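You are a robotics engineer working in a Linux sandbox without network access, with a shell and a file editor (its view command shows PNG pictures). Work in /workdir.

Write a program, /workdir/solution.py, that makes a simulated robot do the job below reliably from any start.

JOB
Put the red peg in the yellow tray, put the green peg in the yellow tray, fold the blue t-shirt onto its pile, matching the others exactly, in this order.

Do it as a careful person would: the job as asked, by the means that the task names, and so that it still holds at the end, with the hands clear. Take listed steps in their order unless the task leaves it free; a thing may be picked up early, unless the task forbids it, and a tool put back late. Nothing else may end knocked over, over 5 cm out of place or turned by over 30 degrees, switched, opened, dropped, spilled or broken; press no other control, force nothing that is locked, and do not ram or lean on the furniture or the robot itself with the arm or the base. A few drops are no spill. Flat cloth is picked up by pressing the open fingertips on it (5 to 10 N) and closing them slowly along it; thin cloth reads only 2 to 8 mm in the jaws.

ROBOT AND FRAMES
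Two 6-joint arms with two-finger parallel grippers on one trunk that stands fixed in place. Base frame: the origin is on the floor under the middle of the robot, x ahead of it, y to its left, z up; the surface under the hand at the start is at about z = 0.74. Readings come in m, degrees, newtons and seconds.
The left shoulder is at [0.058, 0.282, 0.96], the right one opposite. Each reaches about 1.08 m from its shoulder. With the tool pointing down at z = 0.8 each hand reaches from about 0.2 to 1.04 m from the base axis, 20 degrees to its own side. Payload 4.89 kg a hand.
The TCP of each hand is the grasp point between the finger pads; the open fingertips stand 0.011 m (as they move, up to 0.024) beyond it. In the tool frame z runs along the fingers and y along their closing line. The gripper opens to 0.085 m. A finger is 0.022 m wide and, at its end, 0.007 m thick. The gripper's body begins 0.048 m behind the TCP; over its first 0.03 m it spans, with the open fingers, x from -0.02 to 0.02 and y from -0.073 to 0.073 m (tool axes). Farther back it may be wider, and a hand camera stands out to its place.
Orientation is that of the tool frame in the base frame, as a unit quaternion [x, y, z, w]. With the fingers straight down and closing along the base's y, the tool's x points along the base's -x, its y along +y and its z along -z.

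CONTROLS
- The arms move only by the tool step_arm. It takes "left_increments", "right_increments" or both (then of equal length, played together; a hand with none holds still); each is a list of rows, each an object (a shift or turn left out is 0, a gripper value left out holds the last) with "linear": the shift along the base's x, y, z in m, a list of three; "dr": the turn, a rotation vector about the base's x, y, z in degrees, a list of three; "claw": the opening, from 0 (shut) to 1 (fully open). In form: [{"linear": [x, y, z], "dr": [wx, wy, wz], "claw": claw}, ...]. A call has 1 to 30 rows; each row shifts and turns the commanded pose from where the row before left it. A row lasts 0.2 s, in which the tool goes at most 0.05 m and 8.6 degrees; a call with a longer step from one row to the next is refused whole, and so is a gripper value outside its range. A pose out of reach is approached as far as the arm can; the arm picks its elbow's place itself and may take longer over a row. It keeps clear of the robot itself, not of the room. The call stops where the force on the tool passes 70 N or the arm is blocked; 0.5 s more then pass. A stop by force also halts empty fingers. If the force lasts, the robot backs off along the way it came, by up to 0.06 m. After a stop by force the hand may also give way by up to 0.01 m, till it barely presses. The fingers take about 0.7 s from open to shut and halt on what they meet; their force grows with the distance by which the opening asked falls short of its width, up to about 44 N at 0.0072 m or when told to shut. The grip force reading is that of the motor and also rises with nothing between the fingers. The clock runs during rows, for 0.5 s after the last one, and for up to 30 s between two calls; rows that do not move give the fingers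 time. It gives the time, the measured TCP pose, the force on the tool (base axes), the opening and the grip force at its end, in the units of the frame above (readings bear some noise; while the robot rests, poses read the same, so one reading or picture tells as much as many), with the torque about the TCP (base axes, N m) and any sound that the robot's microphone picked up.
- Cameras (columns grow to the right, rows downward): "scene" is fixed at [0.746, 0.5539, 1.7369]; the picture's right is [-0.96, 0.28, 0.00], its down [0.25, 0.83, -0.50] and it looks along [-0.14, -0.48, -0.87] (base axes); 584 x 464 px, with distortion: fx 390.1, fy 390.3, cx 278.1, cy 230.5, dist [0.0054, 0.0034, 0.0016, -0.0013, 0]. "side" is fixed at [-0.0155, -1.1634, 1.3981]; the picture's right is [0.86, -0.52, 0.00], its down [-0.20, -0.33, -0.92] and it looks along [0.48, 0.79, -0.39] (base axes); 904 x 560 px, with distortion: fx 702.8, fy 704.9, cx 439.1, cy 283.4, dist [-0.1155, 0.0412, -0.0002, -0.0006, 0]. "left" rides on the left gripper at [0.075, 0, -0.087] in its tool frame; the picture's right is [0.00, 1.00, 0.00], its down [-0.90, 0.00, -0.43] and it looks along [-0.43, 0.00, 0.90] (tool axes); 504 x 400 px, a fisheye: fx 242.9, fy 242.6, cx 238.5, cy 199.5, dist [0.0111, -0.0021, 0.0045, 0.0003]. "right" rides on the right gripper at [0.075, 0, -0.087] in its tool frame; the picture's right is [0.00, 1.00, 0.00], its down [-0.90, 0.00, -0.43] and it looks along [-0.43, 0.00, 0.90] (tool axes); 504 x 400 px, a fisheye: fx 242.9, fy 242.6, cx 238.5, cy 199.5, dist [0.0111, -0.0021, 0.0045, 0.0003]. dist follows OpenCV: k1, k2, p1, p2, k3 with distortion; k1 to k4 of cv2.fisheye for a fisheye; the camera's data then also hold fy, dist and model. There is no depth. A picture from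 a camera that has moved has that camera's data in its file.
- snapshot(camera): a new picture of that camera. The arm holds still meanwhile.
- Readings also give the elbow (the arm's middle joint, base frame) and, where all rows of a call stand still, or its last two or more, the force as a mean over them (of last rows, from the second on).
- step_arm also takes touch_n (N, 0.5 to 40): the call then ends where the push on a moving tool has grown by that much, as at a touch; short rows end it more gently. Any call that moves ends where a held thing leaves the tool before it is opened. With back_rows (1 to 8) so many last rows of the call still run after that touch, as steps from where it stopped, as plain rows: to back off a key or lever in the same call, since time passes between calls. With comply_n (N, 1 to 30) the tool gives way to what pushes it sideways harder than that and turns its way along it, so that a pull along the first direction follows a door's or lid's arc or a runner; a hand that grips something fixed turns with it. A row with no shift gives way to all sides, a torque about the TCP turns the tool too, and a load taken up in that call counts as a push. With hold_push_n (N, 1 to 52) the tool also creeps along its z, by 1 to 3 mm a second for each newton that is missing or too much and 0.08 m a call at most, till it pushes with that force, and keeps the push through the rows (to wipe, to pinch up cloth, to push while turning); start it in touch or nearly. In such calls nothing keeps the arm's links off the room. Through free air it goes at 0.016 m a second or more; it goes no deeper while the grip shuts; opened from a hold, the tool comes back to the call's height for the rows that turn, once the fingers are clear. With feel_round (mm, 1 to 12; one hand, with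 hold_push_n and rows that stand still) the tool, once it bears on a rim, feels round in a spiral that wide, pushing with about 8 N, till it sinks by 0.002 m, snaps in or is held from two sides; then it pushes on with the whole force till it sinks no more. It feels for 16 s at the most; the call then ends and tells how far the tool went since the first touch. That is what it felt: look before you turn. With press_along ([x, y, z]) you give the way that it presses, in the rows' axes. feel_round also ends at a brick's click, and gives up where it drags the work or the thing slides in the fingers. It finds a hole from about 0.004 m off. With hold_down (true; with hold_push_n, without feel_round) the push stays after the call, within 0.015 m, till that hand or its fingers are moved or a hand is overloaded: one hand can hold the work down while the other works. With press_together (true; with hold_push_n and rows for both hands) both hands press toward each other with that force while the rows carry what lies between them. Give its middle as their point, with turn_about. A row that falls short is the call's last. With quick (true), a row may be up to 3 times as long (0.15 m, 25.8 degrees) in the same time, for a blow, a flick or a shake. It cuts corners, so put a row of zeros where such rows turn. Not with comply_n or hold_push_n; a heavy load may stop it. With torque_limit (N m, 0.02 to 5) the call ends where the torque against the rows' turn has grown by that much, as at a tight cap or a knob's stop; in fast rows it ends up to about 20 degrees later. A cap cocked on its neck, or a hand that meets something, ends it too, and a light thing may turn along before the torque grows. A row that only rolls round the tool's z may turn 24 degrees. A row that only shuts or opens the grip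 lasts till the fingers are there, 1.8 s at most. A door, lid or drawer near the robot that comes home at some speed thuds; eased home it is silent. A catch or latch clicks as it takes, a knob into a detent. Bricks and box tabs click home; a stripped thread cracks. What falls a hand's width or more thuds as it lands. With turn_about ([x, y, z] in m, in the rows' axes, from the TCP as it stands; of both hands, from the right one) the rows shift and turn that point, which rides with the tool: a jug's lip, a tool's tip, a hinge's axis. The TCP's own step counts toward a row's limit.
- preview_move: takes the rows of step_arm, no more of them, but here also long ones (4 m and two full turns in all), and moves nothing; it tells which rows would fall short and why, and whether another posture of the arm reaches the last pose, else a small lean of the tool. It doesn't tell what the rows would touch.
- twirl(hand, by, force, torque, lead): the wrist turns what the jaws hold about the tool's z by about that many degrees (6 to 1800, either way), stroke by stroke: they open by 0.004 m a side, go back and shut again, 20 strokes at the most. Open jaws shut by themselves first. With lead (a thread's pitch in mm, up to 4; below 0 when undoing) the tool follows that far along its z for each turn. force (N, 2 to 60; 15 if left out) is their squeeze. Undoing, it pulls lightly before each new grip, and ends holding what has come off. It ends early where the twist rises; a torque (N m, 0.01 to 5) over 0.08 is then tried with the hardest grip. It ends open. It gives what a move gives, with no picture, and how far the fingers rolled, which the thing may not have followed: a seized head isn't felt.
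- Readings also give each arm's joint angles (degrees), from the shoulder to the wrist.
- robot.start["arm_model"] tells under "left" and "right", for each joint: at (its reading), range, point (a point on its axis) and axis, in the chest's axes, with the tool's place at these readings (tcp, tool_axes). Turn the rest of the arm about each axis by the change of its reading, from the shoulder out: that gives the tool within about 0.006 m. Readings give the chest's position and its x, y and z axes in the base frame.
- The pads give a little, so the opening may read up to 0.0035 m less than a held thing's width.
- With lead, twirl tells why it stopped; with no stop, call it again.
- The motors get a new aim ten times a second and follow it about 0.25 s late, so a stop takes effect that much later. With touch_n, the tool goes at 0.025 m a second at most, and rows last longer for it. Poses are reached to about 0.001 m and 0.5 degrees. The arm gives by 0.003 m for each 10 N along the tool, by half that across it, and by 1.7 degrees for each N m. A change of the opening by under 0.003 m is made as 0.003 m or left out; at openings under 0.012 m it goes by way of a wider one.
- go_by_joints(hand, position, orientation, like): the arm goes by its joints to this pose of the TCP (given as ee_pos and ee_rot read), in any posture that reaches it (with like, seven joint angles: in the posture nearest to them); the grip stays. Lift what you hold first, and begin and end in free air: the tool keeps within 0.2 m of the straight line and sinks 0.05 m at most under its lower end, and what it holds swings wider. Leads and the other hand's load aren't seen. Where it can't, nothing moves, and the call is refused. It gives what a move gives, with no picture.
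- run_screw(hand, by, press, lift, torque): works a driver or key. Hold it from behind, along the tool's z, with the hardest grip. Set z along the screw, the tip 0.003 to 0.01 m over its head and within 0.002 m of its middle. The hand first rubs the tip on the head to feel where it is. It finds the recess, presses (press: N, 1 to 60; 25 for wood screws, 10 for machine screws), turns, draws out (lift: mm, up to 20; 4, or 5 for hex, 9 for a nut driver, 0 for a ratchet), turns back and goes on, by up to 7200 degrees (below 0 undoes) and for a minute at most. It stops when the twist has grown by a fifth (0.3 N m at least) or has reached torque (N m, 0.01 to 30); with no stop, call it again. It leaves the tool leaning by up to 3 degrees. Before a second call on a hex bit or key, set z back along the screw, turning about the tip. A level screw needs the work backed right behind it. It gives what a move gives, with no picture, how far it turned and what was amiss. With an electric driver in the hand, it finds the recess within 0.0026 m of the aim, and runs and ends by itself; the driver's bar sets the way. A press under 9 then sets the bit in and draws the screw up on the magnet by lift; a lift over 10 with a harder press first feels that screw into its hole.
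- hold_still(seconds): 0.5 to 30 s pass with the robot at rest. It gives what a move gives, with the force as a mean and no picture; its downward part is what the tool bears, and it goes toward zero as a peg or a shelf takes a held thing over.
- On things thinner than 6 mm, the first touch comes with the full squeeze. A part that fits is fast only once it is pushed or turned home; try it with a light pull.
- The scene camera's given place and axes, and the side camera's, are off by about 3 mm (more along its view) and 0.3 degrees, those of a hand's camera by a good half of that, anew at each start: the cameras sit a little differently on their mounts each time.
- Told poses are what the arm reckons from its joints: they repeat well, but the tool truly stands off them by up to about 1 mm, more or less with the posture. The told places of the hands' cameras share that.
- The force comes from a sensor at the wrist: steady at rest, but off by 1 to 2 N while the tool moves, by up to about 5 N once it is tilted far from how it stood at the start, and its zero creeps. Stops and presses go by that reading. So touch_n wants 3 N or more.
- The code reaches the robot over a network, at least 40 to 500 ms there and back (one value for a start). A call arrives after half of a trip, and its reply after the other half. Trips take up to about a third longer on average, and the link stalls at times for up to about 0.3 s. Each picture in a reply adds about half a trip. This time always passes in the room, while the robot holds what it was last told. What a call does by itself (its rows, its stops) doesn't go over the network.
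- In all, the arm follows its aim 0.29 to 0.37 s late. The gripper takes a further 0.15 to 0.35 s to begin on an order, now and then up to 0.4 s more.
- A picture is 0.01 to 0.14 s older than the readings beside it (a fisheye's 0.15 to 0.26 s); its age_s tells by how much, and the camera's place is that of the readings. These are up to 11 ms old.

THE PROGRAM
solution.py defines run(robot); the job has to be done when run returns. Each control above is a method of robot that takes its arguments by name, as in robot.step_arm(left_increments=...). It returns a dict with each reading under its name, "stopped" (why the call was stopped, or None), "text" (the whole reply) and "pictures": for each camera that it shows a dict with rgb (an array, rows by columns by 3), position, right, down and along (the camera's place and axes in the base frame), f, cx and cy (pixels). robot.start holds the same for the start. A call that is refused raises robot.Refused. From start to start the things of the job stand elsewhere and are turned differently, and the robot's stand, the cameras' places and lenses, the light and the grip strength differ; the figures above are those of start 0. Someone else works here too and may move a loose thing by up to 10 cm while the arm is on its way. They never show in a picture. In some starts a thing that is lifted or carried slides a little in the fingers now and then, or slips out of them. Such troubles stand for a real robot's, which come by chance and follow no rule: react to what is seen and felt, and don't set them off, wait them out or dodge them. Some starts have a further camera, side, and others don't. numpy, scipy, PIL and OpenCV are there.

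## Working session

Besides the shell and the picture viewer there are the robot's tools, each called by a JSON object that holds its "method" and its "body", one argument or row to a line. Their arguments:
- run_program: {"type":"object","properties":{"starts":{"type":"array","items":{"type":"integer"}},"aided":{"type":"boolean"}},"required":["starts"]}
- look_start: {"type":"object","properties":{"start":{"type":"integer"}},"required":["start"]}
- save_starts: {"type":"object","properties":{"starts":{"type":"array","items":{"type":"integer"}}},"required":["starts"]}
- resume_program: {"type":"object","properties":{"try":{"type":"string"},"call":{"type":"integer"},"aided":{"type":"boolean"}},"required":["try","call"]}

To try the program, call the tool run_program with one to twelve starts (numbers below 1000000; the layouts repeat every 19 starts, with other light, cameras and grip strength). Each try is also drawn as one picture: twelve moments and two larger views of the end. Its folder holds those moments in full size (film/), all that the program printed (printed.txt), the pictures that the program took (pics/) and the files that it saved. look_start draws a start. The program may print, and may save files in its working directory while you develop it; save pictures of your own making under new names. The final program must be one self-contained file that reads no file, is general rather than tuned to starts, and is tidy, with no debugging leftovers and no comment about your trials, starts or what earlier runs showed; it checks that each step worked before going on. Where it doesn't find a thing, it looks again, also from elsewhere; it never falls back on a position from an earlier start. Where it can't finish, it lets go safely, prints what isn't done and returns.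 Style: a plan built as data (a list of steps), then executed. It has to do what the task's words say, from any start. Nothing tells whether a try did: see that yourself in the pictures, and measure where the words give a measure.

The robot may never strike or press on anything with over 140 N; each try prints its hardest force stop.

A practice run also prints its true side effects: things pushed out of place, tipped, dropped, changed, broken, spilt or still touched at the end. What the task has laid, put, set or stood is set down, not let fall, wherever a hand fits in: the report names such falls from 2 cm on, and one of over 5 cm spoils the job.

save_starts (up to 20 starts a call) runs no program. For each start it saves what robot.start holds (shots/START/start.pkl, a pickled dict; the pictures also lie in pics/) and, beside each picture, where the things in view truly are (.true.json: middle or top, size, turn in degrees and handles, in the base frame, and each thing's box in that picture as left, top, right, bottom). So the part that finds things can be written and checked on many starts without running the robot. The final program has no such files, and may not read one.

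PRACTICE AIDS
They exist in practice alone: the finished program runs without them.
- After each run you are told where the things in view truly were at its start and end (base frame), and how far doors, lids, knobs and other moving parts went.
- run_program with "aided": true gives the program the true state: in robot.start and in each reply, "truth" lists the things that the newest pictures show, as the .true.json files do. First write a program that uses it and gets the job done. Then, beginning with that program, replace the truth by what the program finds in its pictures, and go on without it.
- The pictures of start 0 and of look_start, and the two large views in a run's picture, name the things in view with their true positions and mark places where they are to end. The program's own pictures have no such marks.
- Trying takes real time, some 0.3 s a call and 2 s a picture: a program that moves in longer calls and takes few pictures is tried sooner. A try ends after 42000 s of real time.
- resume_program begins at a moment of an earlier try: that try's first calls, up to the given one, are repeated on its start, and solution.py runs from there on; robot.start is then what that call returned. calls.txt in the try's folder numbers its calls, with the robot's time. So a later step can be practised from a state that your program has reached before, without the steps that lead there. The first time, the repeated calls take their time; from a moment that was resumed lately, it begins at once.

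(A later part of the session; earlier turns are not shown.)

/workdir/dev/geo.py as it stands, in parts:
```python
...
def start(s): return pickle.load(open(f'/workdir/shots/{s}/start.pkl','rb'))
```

View /workdir/tmp/a.png

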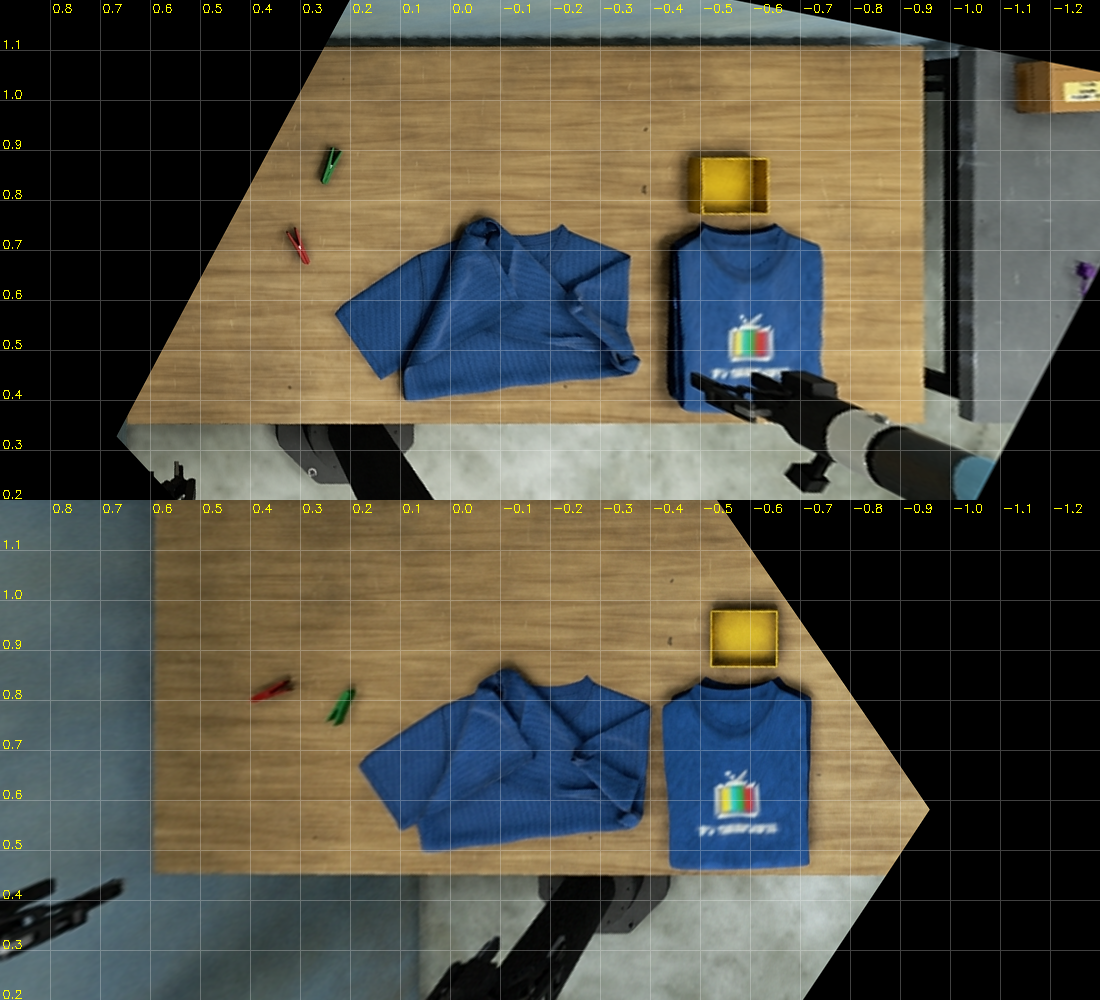

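View /workdir/tmp/b.png

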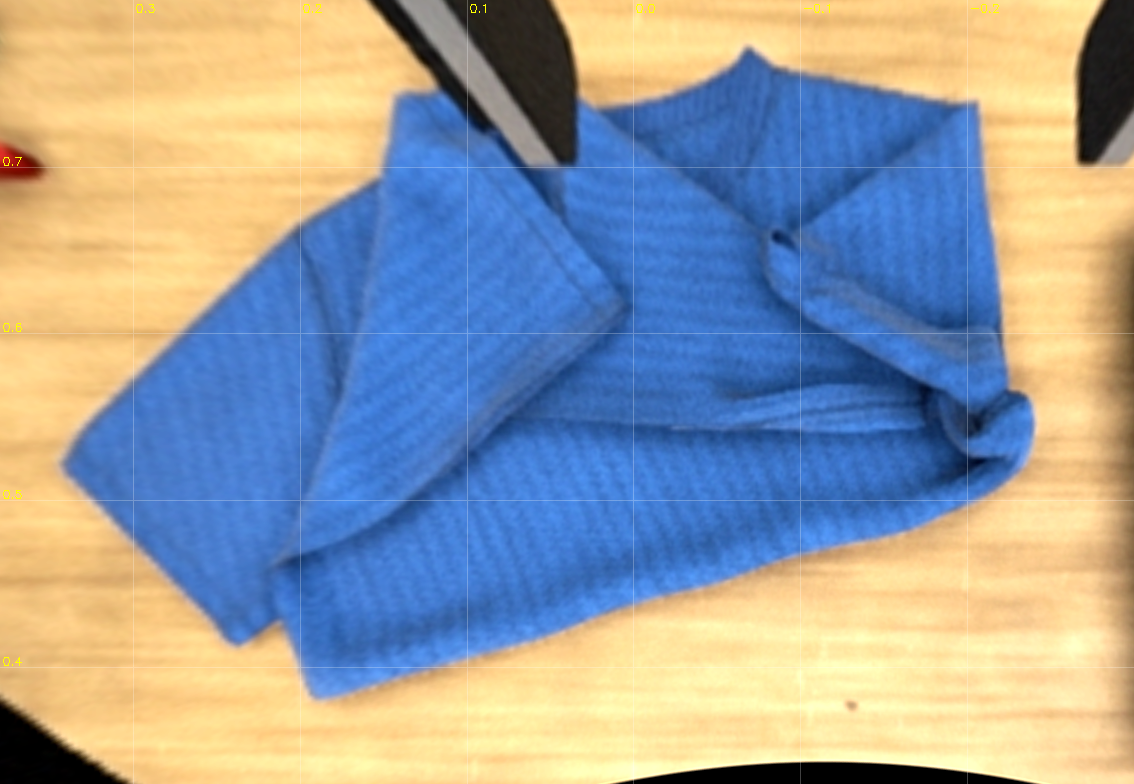

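```bash
cd /workdir; cat > dev/lib0.py <<'E'
import numpy as np, cv2, time
from scipy.spatial.transform import Rotation as Rot
DOWN = Rot.from_quat([0, 1, 0, 0])
def tool(yaw=0.0, tilt=0.0, toward=0.0):
    """fingers down, closing along base y turned by yaw; tips leaned by tilt toward the heading `toward`"""
    a = np.radians(toward)
    lean = Rot.from_rotvec(np.radians(tilt) * np.array([np.sin(a), -np.cos(a), 0]))
    return lean * Rot.from_euler('z', yaw, degrees=True) * DOWN
class Arms:
    def __init__(s, robot):
        s.r = robot; s.last = robot.start; s.sync()
    def sync(s):
        s.pos = {h: np.array(s.last[h + '_ee_pos']) for h in ('left', 'right')}
        s.rot = {h: Rot.from_quat(s.last[h + '_ee_rot']) for h in ('left', 'right')}
    def call(s, name='', **kw):
        t = time.time(); s.last = s.r.step_arm(**kw); s.show(name, t)
        return s.last
    def show(s, name, t):
        l = s.last
        print(f"[{name}] t={l['t']:.1f} wall={time.time()-t:.1f} stop={l['stopped']} pics={list(l.get('pictures',{}))}")
        for h in ('left', 'right'):
            print('    ', h[0], l[h + '_ee_pos'], 'F', l[h + '_ft_force'], 'w', l[h + '_grip_width'], 'ff', l[h + '_finger_force'])
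        for th in l.get('truth', []) or []:
            if isinstance(th, dict) and th.get('name') == 'blue t-shirt': print('     T', th)
    def path(s, name='', step=0.04, turn=8.0, **legs):
        """legs: hand=[(pos, rot, claw), ...]; both hands pass their waypoints together"""
        opts = {k: legs.pop(k) for k in list(legs) if k not in ('left', 'right')}
        rows = {h: [] for h in legs}
        p = {h: s.pos[h] for h in legs}; q = {h: s.rot[h] for h in legs}
        for i in range(len(next(iter(legs.values())))):
            d = {}; n = 1
            for h in legs:
                w = tuple(legs[h][i]) + (None,) * 3
                tp = p[h] if w[0] is None else np.array(w[0], float); tq = q[h] if w[1] is None else w[1]
                d[h] = (tp - p[h], np.degrees((tq * q[h].inv()).as_rotvec()), w[2]); p[h], q[h] = tp, tq
                n = max(n, int(np.ceil(np.linalg.norm(d[h][0]) / step - 1e-6)), int(np.ceil(np.linalg.norm(d[h][1]) / turn - 1e-6)))
            for h in legs:
                for k in range(n):
                    row = {'linear': (d[h][0] / n).tolist(), 'dr': (d[h][1] / n).tolist()}
                    if d[h][2] is not None: row['claw'] = d[h][2]
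                    rows[h].append(row)
        n = len(next(iter(rows.values())))
        for k in range(0, n, 30):
            s.call(name, **{h + '_increments': rows[h][k:k + 30] for h in legs}, **opts)
            if s.last['stopped']:
                s.sync(); return s.last
        s.pos.update(p); s.rot.update(q)
        return s.last
    def go(s, name='', **kw):
        return s.path(name, **{k: ([v] if k in ('left', 'right') else v) for k, v in kw.items()})
    def snap(s, *cams):
        for c in cams:
            r = s.r.snapshot(camera=c)
        for th in r.get('truth', []) or []:
            if isinstance(th, dict) and th.get('name') == 'blue t-shirt': print('     T', th)
        return r['pictures'][c]
E
cat > dev/e1.py <<'E'
def run(robot):
    a = Arms(robot)
    print(robot.start.get('truth'))
    a.go('look', left=([0.55, 0.45, 1.1], tool(0)), right=([0.68, -0.08, 0.87], tool(0)))
    print(a.last['text'])
    a.snap('right')
    a.go('look', right=([0.55, -0.15, 0.87], tool(0)))
    a.snap('right')
    a.go('look', right=([0.68, 0.08, 0.87], tool(0)))
    a.snap('right')
    a.go('look', right=([0.68, -0.44, 0.92], tool(0)))
    a.snap('right')
    a.go('above', left=([0.53, 0.29, 0.79], tool(0), 0.5), right=([0.55, -0.3, 1.0], tool(0)))
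    a.snap('left')
    a.go('touch', left=([0.53, 0.29, 0.74],), touch_n=4)
    print(a.last['text'])
    a.call('pinch', left_increments=[{}]*3+[{'claw': c} for c in np.linspace(0.45, 0, 10)] + [{}]*2, hold_push_n=7)
    print(a.last['text'])
    a.sync()
    a.snap('left')
    a.go('lift', left=([0.53, 0.29, 0.85], tool(0)))
    a.snap('left', 'side', 'scene')
    a.go('lift', left=([0.53, 0.2, 1.2], tool(0)))
    a.snap('left', 'side', 'scene')
    a.go('lift', left=([0.6, 0.2, 1.6], tool(0)))
    a.snap('left', 'side', 'scene')
E
cat dev/lib0.py dev/e1.py > solution.py
```

```text
(no output)
```

{"method": "run_program", "body": {
  "starts": [0],
  "aided": true
}}

```text
start 0: the program ran to its end; ended at 32 s after 25 calls; force stops 0; side effects: shop shirt is still touched; picture: runs/002_start0/film.png
truly, at the start (base frame, m): red peg middle [0.707, 0.401, 0.748], turned 88.0 degrees; peg tray top [0.78, -0.44, 0.744], turned -90.0 degrees; green peg middle [0.77, 0.426, 0.748], turned 123.0 degrees; blue t-shirt middle [0.582, 0.017, 0.749], its own corners (two of the hem, then the upper outer ends) [[0.611, -0.001, 0.767], [0.553, 0.109, 0.75], [0.649, -0.08, 0.771], [0.55, 0.338, 0.741]], the middle of its top edge [0.744, 0.006, 0.742], 43% lying open; folded blue t-shirt middle [0.514, -0.444, 0.769], turned -88.0 degrees; folded blue t-shirt middle [0.532, -0.449, 0.749], turned -91.0 degrees
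truly, at the end (base frame, m): red peg middle [0.707, 0.401, 0.748], turned 88.0 degrees; peg tray top [0.78, -0.44, 0.744], turned -90.0 degrees; green peg middle [0.77, 0.426, 0.748], turned 123.0 degrees; blue t-shirt middle [0.559, 0.202, 1.004], its own corners (two of the hem, then the upper outer ends) [[0.488, 0.13, 0.882], [0.614, 0.106, 0.755], [0.538, 0.166, 0.746], [0.571, 0.217, 1.376]], the middle of its top edge [0.652, 0.206, 1.042], 9% lying open; folded blue t-shirt middle [0.514, -0.444, 0.769], turned -88.0 degrees; folded blue t-shirt middle [0.532, -0.449, 0.749], turned -91.0 degrees; yellow tray middle [0.78, -0.44, 0.755], turned -90.0 degrees
32 ff 13.2
     r [0.5503, -0.2982, 1.0003] F [0.7, 0.2, 0.6] w 0.0852 ff 0.1
     T {'name': 'blue t-shirt', 'centre': [0.576, 0.044, 0.757], 'corners': [[0.565, 0.312, 0.819], [0.387, 0.231, 0.755], [0.514, -0.199, 0.772], [0.735, -0.175, 0.751]], 'top_z': 0.84, 'own_corners': [[0.602, 0.027, 0.767], [0.545, 0.137, 0.755], [0.642, -0.054, 0.771], [0.54, 0.313, 0.811]], 'lies_open': 0.41, 'neck': [0.736, 0.035, 0.742]}
     T {'name': 'blue t-shirt', 'centre': [0.576, 0.044, 0.757], 'corners': [[0.565, 0.312, 0.819], [0.386, 0.231, 0.755], [0.514, -0.199, 0.772], [0.735, -0.175, 0.751]], 'top_z': 0.84, 'own_corners': [[0.602, 0.027, 0.767], [0.545, 0.137, 0.755], [0.641, -0.054, 0.771], [0.54, 0.313, 0.811]], 'lies_open': 0.41, 'neck': [0.736, 0.035, 0.742]}
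[lift] t=28.9 wall=113.3 stop=None pics=[]
     l [0.5295, 0.2004, 1.1975] F [-0.1, -0.1, -1.9] w 0.0032 ff 12.8
     r [0.5503, -0.2983, 1.0004] F [1.4, 0.4, 0.4] w 0.0852 ff 0.1
     T {'name': 'blue t-shirt', 'centre': [0.549, 0.151, 0.864], 'corners': [[0.7, 0.216, 0.777], [0.429, 0.161, 0.871], [0.455, 0.043, 0.765], [0.673, 0.093, 0.748]], 'top_z': 1.189, 'own_corners': [[0.579, 0.139, 0.799], [0.555, 0.117, 0.825], [0.583, 0.162, 0.778], [0.533, 0.216, 1.167]], 'lies_open': 0.12, 'neck': [0.658, 0.195, 0.845]}
     T {'name': 'blue t-shirt', 'centre': [0.55, 0.151, 0.862], 'corners': [[0.698, 0.218, 0.777], [0.412, 0.135, 0.804], [0.455, 0.043, 0.765], [0.673, 0.093, 0.748]], 'top_z': 1.188, 'own_corners': [[0.581, 0.136, 0.795], [0.557, 0.114, 0.822], [0.583, 0.161, 0.777], [0.533, 0.216, 1.166]], 'lies_open': 0.12, 'neck': [0.652, 0.201, 0.843]}
[lift] t=31.5 wall=55.5 stop=None pics=[]
     l [0.5669, 0.2002, 1.4093] F [0.3, 0.0, -0.9] w 0.0032 ff 13.1
     r [0.5504, -0.2982, 1.0003] F [1.1, 0.0, 0.5] w 0.0852 ff 0.0
     T {'name': 'blue t-shirt', 'centre': [0.561, 0.192, 1.005], 'corners': [[0.474, 0.282, 0.834], [0.472, 0.131, 0.782], [0.642, 0.122, 0.834], [0.686, 0.208, 0.777]], 'top_z': 1.4, 'own_corners': [[0.501, 0.102, 0.886], [0.614, 0.112, 0.757], [0.548, 0.164, 0.743], [0.573, 0.217, 1.377]], 'lies_open': 0.09, 'neck': [0.653, 0.171, 1.045]}
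     T {'name': 'blue t-shirt', 'centre': [0.56, 0.202, 1.004], 'corners': [[0.501, 0.305, 0.834], [0.467, 0.16, 0.778], [0.614, 0.106, 0.755], [0.696, 0.203, 0.974]], 'top_z': 1.399, 'own_corners': [[0.488, 0.131, 0.882], [0.614, 0.106, 0.755], [0.538, 0.167, 0.746], [0.571, 0.217, 1.376]], 'lies_open': 0.09, 'neck': [0.653, 0.198, 1.043]}
```

```bash
cd /workdir; ls -R runs | head -80; cat runs/002_start0/calls.txt; cut -c1-220 runs/002_start0/printed.txt | grep -v "^     T" | head -120
```

```text
runs:
002_start0

runs/002_start0:
calls.txt
film
film.png
pics
printed.txt
solution.py

runs/002_start0/film:
00_0s.png
01_6s.png
02_6s.png
03_13s.png
04_24s.png
05_24s.png
06_26s.png
07_26s.png
08_29s.png
09_32s.png
10_32s.png
11_32s.png

runs/002_start0/pics:
000_left.json
000_left.png
000_right.json
000_right.png
000_scene.json
000_scene.png
000_side.json
000_side.png
002_right.json
002_right.png
004_right.json
004_right.png
007_right.json
007_right.png
009_right.json
009_right.png
012_left.json
012_left.png
016_left.json
016_left.png
018_left.json
018_left.png
019_side.json
019_side.png
020_scene.json
020_scene.png
022_left.json
022_left.png
023_side.json
023_side.png
024_scene.json
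024_scene.png
026_left.json
026_left.png
027_side.json
027_side.png
028_scene.json
028_scene.png
1 1.8 s step_arm
2 1.9 s snapshot
3 3.6 s step_arm
4 3.7 s snapshot
5 5.9 s step_arm
6 6.2 s snapshot
7 9.8 s step_arm
8 9.9 s snapshot
9 12.6 s step_arm
10 12.7 s snapshot
11 14.9 s step_arm
12 24.1 s step_arm
13 24.2 s snapshot
14 25.6 s step_arm
15 25.7 s snapshot
16 25.9 s snapshot
17 26.1 s snapshot
18 28.9 s step_arm
19 29.0 s snapshot
20 29.2 s snapshot
21 29.4 s snapshot
22 31.5 s step_arm
23 31.6 s snapshot
24 31.7 s snapshot
25 31.9 s snapshot
[{'name': 'red peg', 'centre': [0.707, 0.401, 0.748], 'size': [0.074, 0.021, 0.016], 'yaw': 88.0, 'tilt': 0, 'foot_top_z': [0.74, 0.756]}, {'name': 'peg tray', 'top': [0.78, -0.44, 0.744], 'size': [0.12, 0.1], 'yaw': -90
[look] t=1.8 wall=4.0 stop=None pics=[]
     l [0.5494, 0.4498, 1.0999] F [-0.1, 0.0, 0.6] w 0.0852 ff 0.1
     r [0.6795, -0.0798, 0.8701] F [0.1, -0.2, 0.2] w 0.0852 ff 0.2
t: 1.8
left_ee_pos: [0.5494, 0.4498, 1.0999]
left_ee_rot: [-0.002, 1.0, -0.001, 0.001]
left_ft_force: [-0.1, 0.0, 0.6]
left_wrist_torque: [0.01, -0.01, 0.01]
left_grip_width: 0.0852
left_finger_force: 0.1
left_joint angles: [-19.4, -2.5, 0.0, 98.7, 96.3, 89.9, -19.2]
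left_elbow: [0.0451, 0.407, 1.3848]
right_ee_pos: [0.6795, -0.0798, 0.8701]
right_ee_rot: [-0.001, 1.0, -0.001, -0.001]
right_ft_force: [0.1, -0.2, 0.2]
right_wrist_torque: [0.01, 0.0, -0.01]
right_grip_width: 0.0852
right_finger_force: 0.2
right_joint angles: [17.8, 36.3, 0.0, 82.7, 118.9, 90.0, 17.8]
right_elbow: [0.2981, -0.336, 1.3021]
left joints allow a turn about the tool's z of: [150.0, -190.0]
right joints allow a turn about the tool's z of: [150.0, -190.0]
chest position: [-0.0001, -0.0, 0.9601]
chest axes: [[1.0, 0.0001, 0.0], [-0.0001, 1.0, -0.0001], [0.0, 0.0001, 1.0]]
[look] t=3.6 wall=3.4 stop=None pics=[]
     l [0.5495, 0.45, 1.1] F [-0.6, -0.7, 0.1] w 0.0852 ff 0.1
     r [0.5493, -0.1508, 0.8697] F [-0.1, 0.2, -0.5] w 0.0852 ff 0.0
[look] t=5.9 wall=4.6 stop=None pics=[]
     l [0.5496, 0.4502, 1.0999] F [-0.2, -0.7, 0.0] w 0.0852 ff 0.0
     r [0.6796, 0.0808, 0.8696] F [0.3, -0.2, 0.1] w 0.0852 ff 0.1
[look] t=9.8 wall=9.4 stop=None pics=[]
     l [0.5497, 0.4499, 1.1] F [-0.5, -0.2, 0.3] w 0.0852 ff 0.2
     r [0.6798, -0.4388, 0.9203] F [-0.1, 0.2, -0.1] w 0.0852 ff 0.1
[above] t=12.6 wall=5.9 stop=None pics=[]
     l [0.5298, 0.2901, 0.7902] F [-0.2, 0.3, 0.1] w 0.0432 ff 0.0
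     r [0.5503, -0.2985, 1.0] F [1.0, 0.7, 0.3] w 0.0852 ff 0.0
[touch] t=14.9 wall=26.0 stop=stopped in row 2 (left hand): the force on the tool changed by as much as was asked; the commanded pose now lies on the row's line, as far along as the tool got pics=[]
     l [0.5305, 0.2901, 0.7653] F [-0.5, 0.5, 2.4] w 0.0432 ff 0.1
     r [0.5503, -0.2983, 1.0004] F [0.6, 0.2, 0.6] w 0.0852 ff 0.2
t: 14.9
left_ee_pos: [0.5305, 0.2901, 0.7653]
left_ee_rot: [-0.002, 1.0, -0.001, 0.001]
left_ft_force: [-0.5, 0.5, 2.4]
left_wrist_torque: [-0.08, 0.0, -0.01]
left_grip_width: 0.0432
left_finger_force: 0.1
left_joint angles: [-0.5, 24.3, 0.0, 126.0, 150.4, 89.9, -0.4]
left_elbow: [0.2349, 0.415, 1.347]
right_ee_pos: [0.5503, -0.2983, 1.0004]
right_ee_rot: [0.0, 1.0, 0.0, 0.0]
right_ft_force: [0.6, 0.2, 0.6]
right_wrist_torque: [-0.03, 0.07, 0.0]
right_grip_width: 0.0852
right_finger_force: 0.2
right_joint angles: [-1.4, 2.9, 0.0, 108.4, 111.3, 90.0, -1.5]
right_elbow: [0.0819, -0.4141, 1.3842]
left joints allow a turn about the tool's z of: [170.0, -170.0]
chest position: [-0.0001, -0.0001, 0.9601]
chest axes: [[1.0, 0.0, 0.0], [0.0, 1.0, 0.0], [0.0, 0.0, 1.0]]
stopped in row 2 (left hand): the force on the tool changed by as much as was asked; the commanded pose now lies on the row's line, as far along as the tool got
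[pinch] t=24.1 wall=348.9 stop=None pics=[]
     l [0.5303, 0.2896, 0.7668] F [-0.6, -0.2, 5.8] w 0.0032 ff 13.4
     r [0.5502, -0.2983, 1.0004] F [1.1, 0.3, 0.9] w 0.0852 ff 0.1
t: 24.1
left_ee_pos: [0.5303, 0.2896, 0.7668]
left_ee_rot: [-0.002, 1.0, -0.002, 0.002]
left_ft_force: [-0.6, -0.2, 5.8]
left_mean force: [-0.31, -0.44, 7.12]
left_wrist_torque: [0.02, 0.02, 0.02]
left_grip_width: 0.0032
left_finger_force: 13.4
left_joint angles: [-0.6, 24.0, 0.0, 126.1, 150.3, 89.7, -0.4]
left_elbow: [0.2332, 0.4151, 1.3478]
right_ee_pos: [0.5502, -0.2983, 1.0004]
right_ee_rot: [0.0, 1.0, 0.0, 0.0]
right_ft_force: [1.1, 0.3, 0.9]
right_mean force: [0.84, 0.01, 0.63]
right_wrist_torque: [-0.03, 0.15, 0.0]
right_grip_width: 0.0852
right_finger_force: 0.1
right_joint angles: [-1.4, 2.9, 0.0, 108.4, 111.3, 90.0, -1.5]
right_elbow: [0.0819, -0.4141, 1.3842]
left joints allow a turn about the tool's z of: [170.0, -170.0]
chest position: [-0.0002, -0.0001, 0.9601]
chest axes: [[1.0, 0.0, 0.0001], [0.0, 1.0, 0.0001], [-0.0001, -0.0001, 1.0]]
[lift] t=25.6 wall=66.8 stop=None pics=[]
     l [0.5298, 0.2907, 0.8479] F [0.3, -1.2, -1.0] w 0.0032 ff 13.2
     r [0.5503, -0.2982, 1.0003] F [0.7, 0.2, 0.6] w 0.0852 ff 0.1
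[lift] t=28.9 wall=113.3 stop=None pics=[]
     l [0.5295, 0.2004, 1.1975] F [-0.1, -0.1, -1.9] w 0.0032 ff 12.8
     r [0.5503, -0.2983, 1.0004] F [1.4, 0.4, 0.4] w 0.0852 ff 0.1
[lift] t=31.5 wall=55.5 stop=None pics=[]
     l [0.5669, 0.2002, 1.4093] F [0.3, 0.0, -0.9] w 0.0032 ff 13.1
     r [0.5504, -0.2982, 1.0003] F [1.1, 0.0, 0.5] w 0.0852 ff 0.0
```

View /workdir/runs/002_start0/film.png

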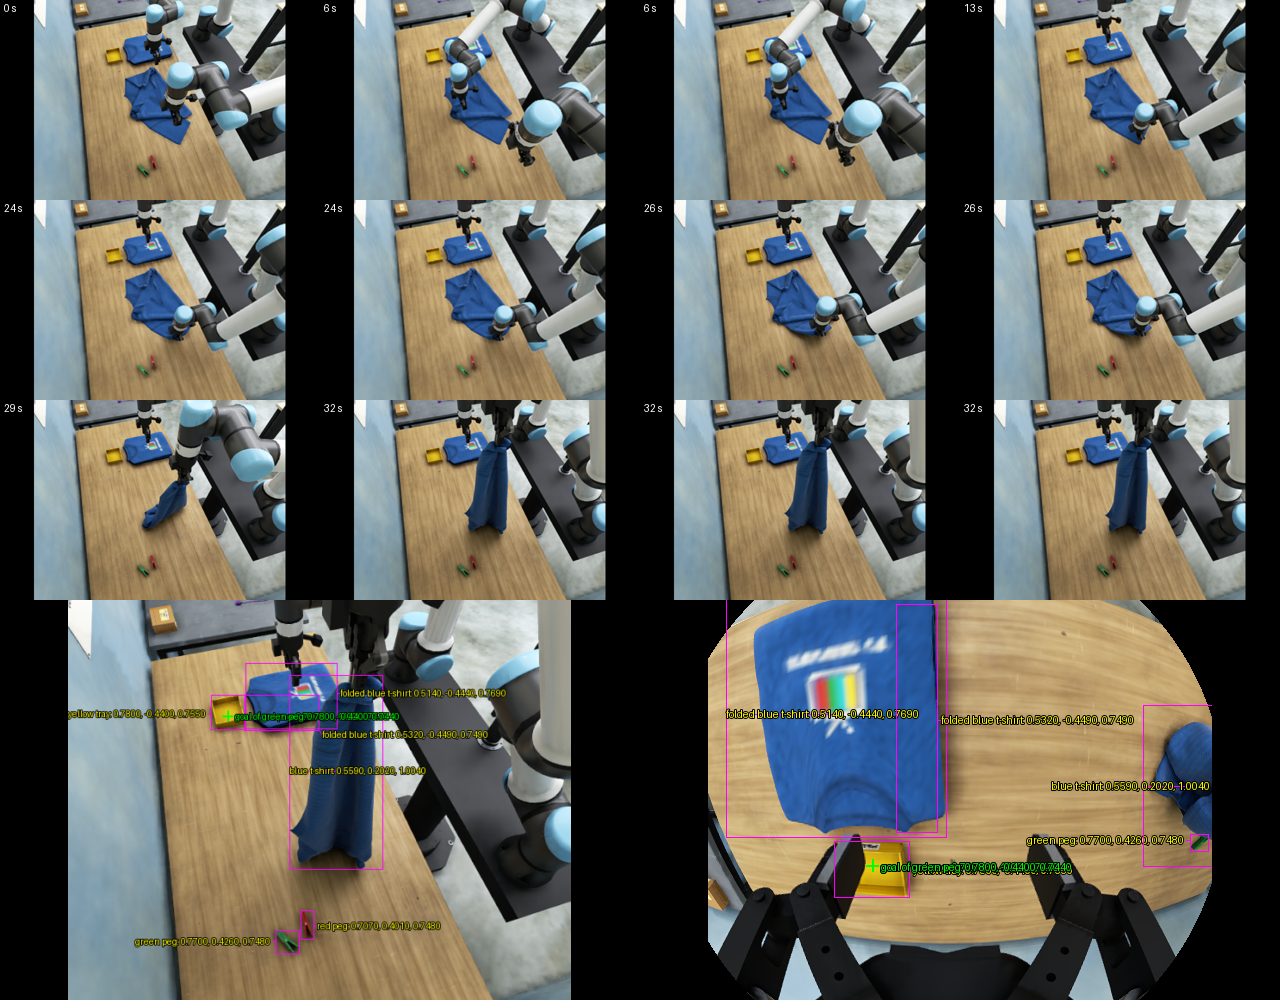

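```bash
cd /workdir; python3 - <<'E'
import cv2,numpy as np
p='runs/002_start0/pics/'
a=[cv2.resize(cv2.imread(p+n+'.png'),None,fx=1.6,fy=1.6,interpolation=cv2.INTER_CUBIC) for n in ['002_right','004_right','007_right','009_right']]
cv2.imwrite('tmp/a.png',np.clip(np.vstack([np.hstack(a[:2]),np.hstack(a[2:])])*1.25,0,255).astype('u1'))
a=[cv2.imread(p+n+'.png') for n in ['012_left','016_left','018_left']]
b=[cv2.imread(p+n+'.png')[:,170:674] for n in ['019_side','023_side','027_side']]
cv2.imwrite('tmp/b.png',np.vstack([np.hstack(a),np.hstack(b)]))
E
```

```text
(no output)
```

View /workdir/tmp/a.png

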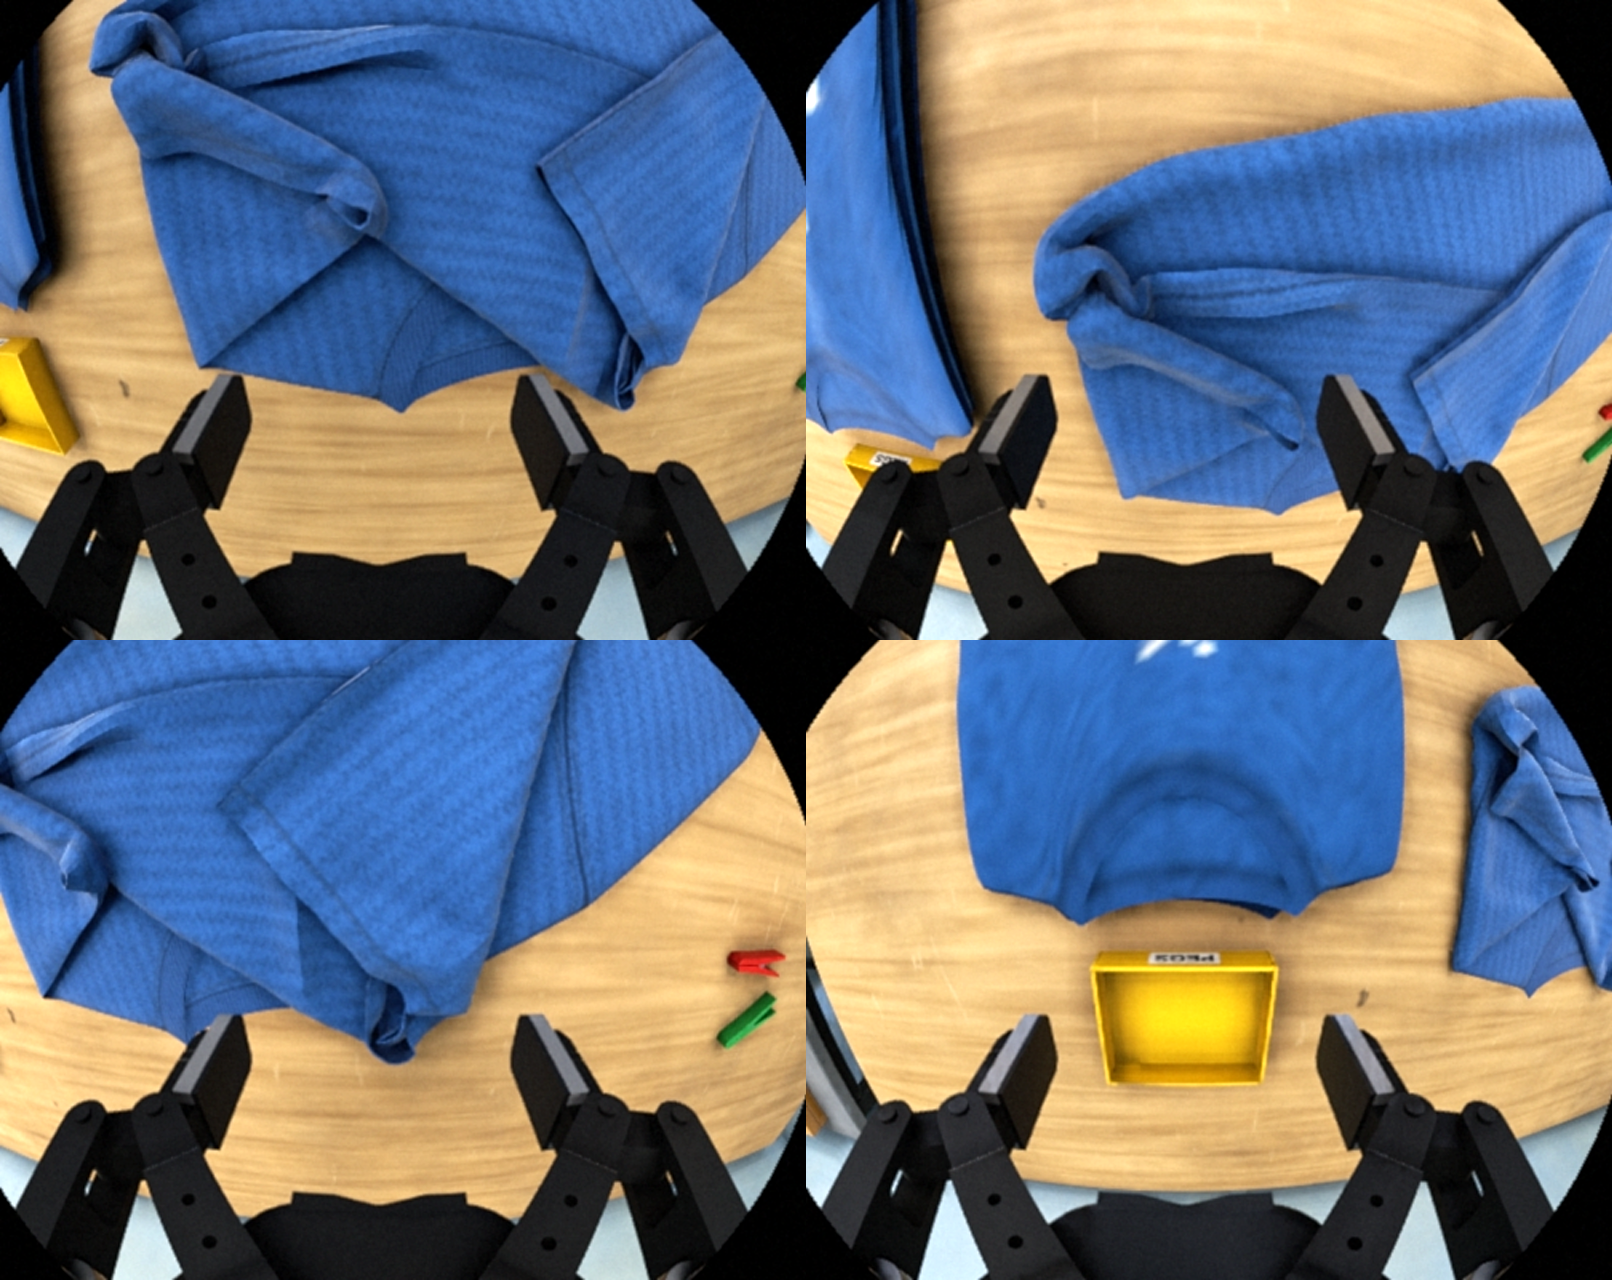

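View /workdir/tmp/b.png

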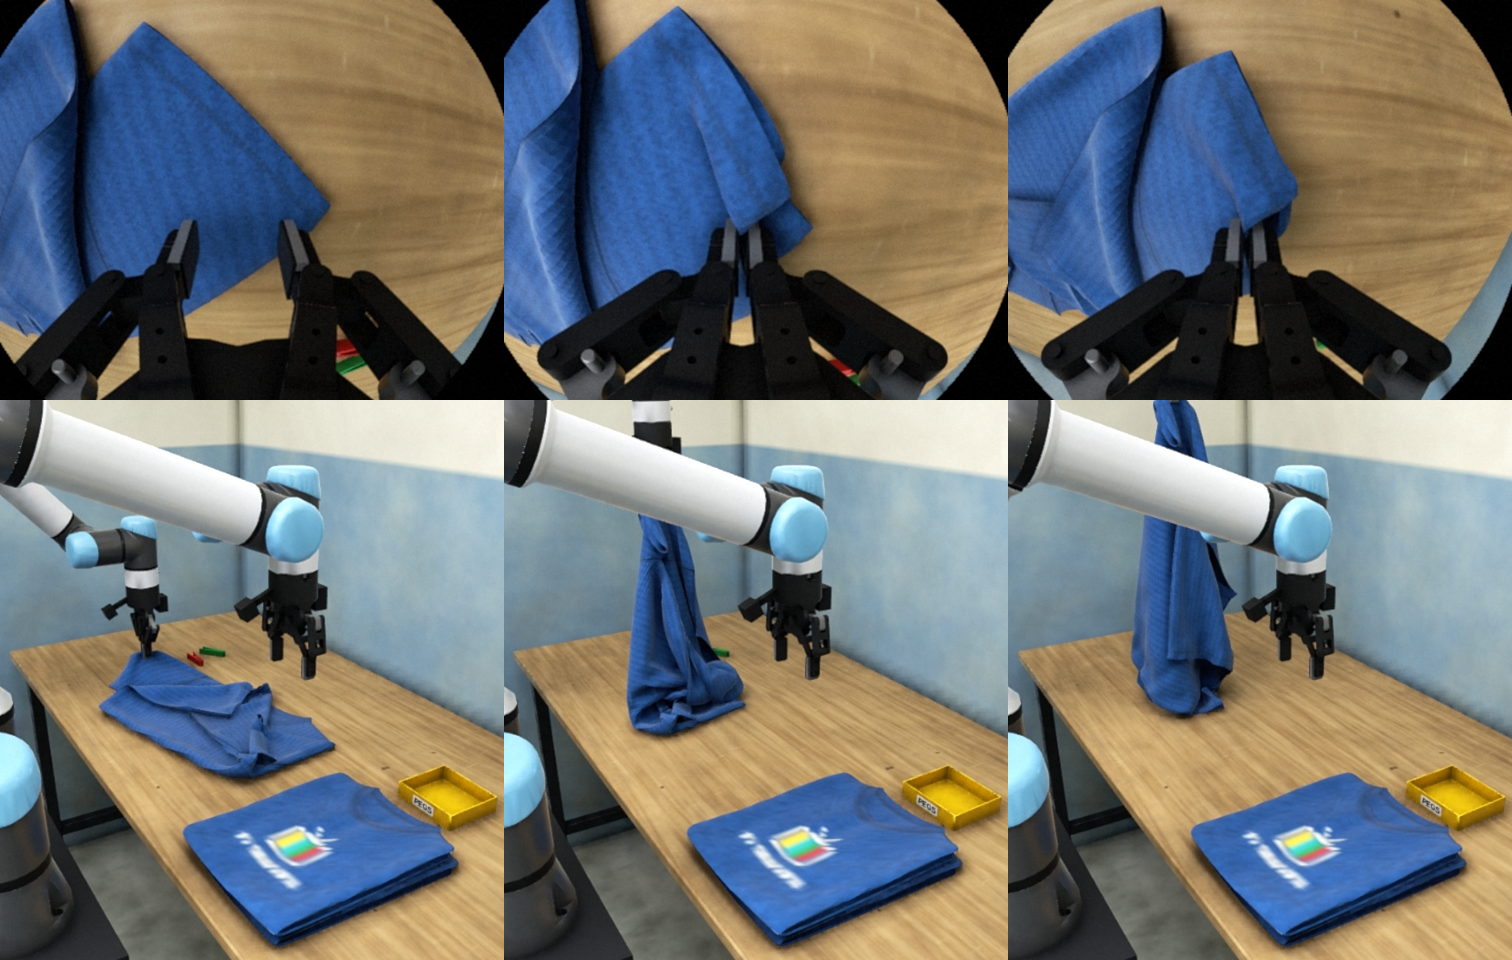

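```bash
cd /workdir; cat > dev/e2.py <<'E'
def run(robot):
    a = Arms(robot)
    print('clock', time.time())
    a.go('look', left=([0.6, 0.3, 1.25], tool(0), 1.0), right=([0.6, -0.4, 1.25], tool(0), 1.0))
    a.snap('left', 'right')
    a.go('look', left=([0.62, 0.2, 1.02], tool(0)), right=([0.62, -0.48, 1.02], tool(0)))
    a.snap('left', 'right')
    print('clock', time.time())
E
cat dev/lib0.py dev/e2.py > solution.py
```

```text
(no output)
```

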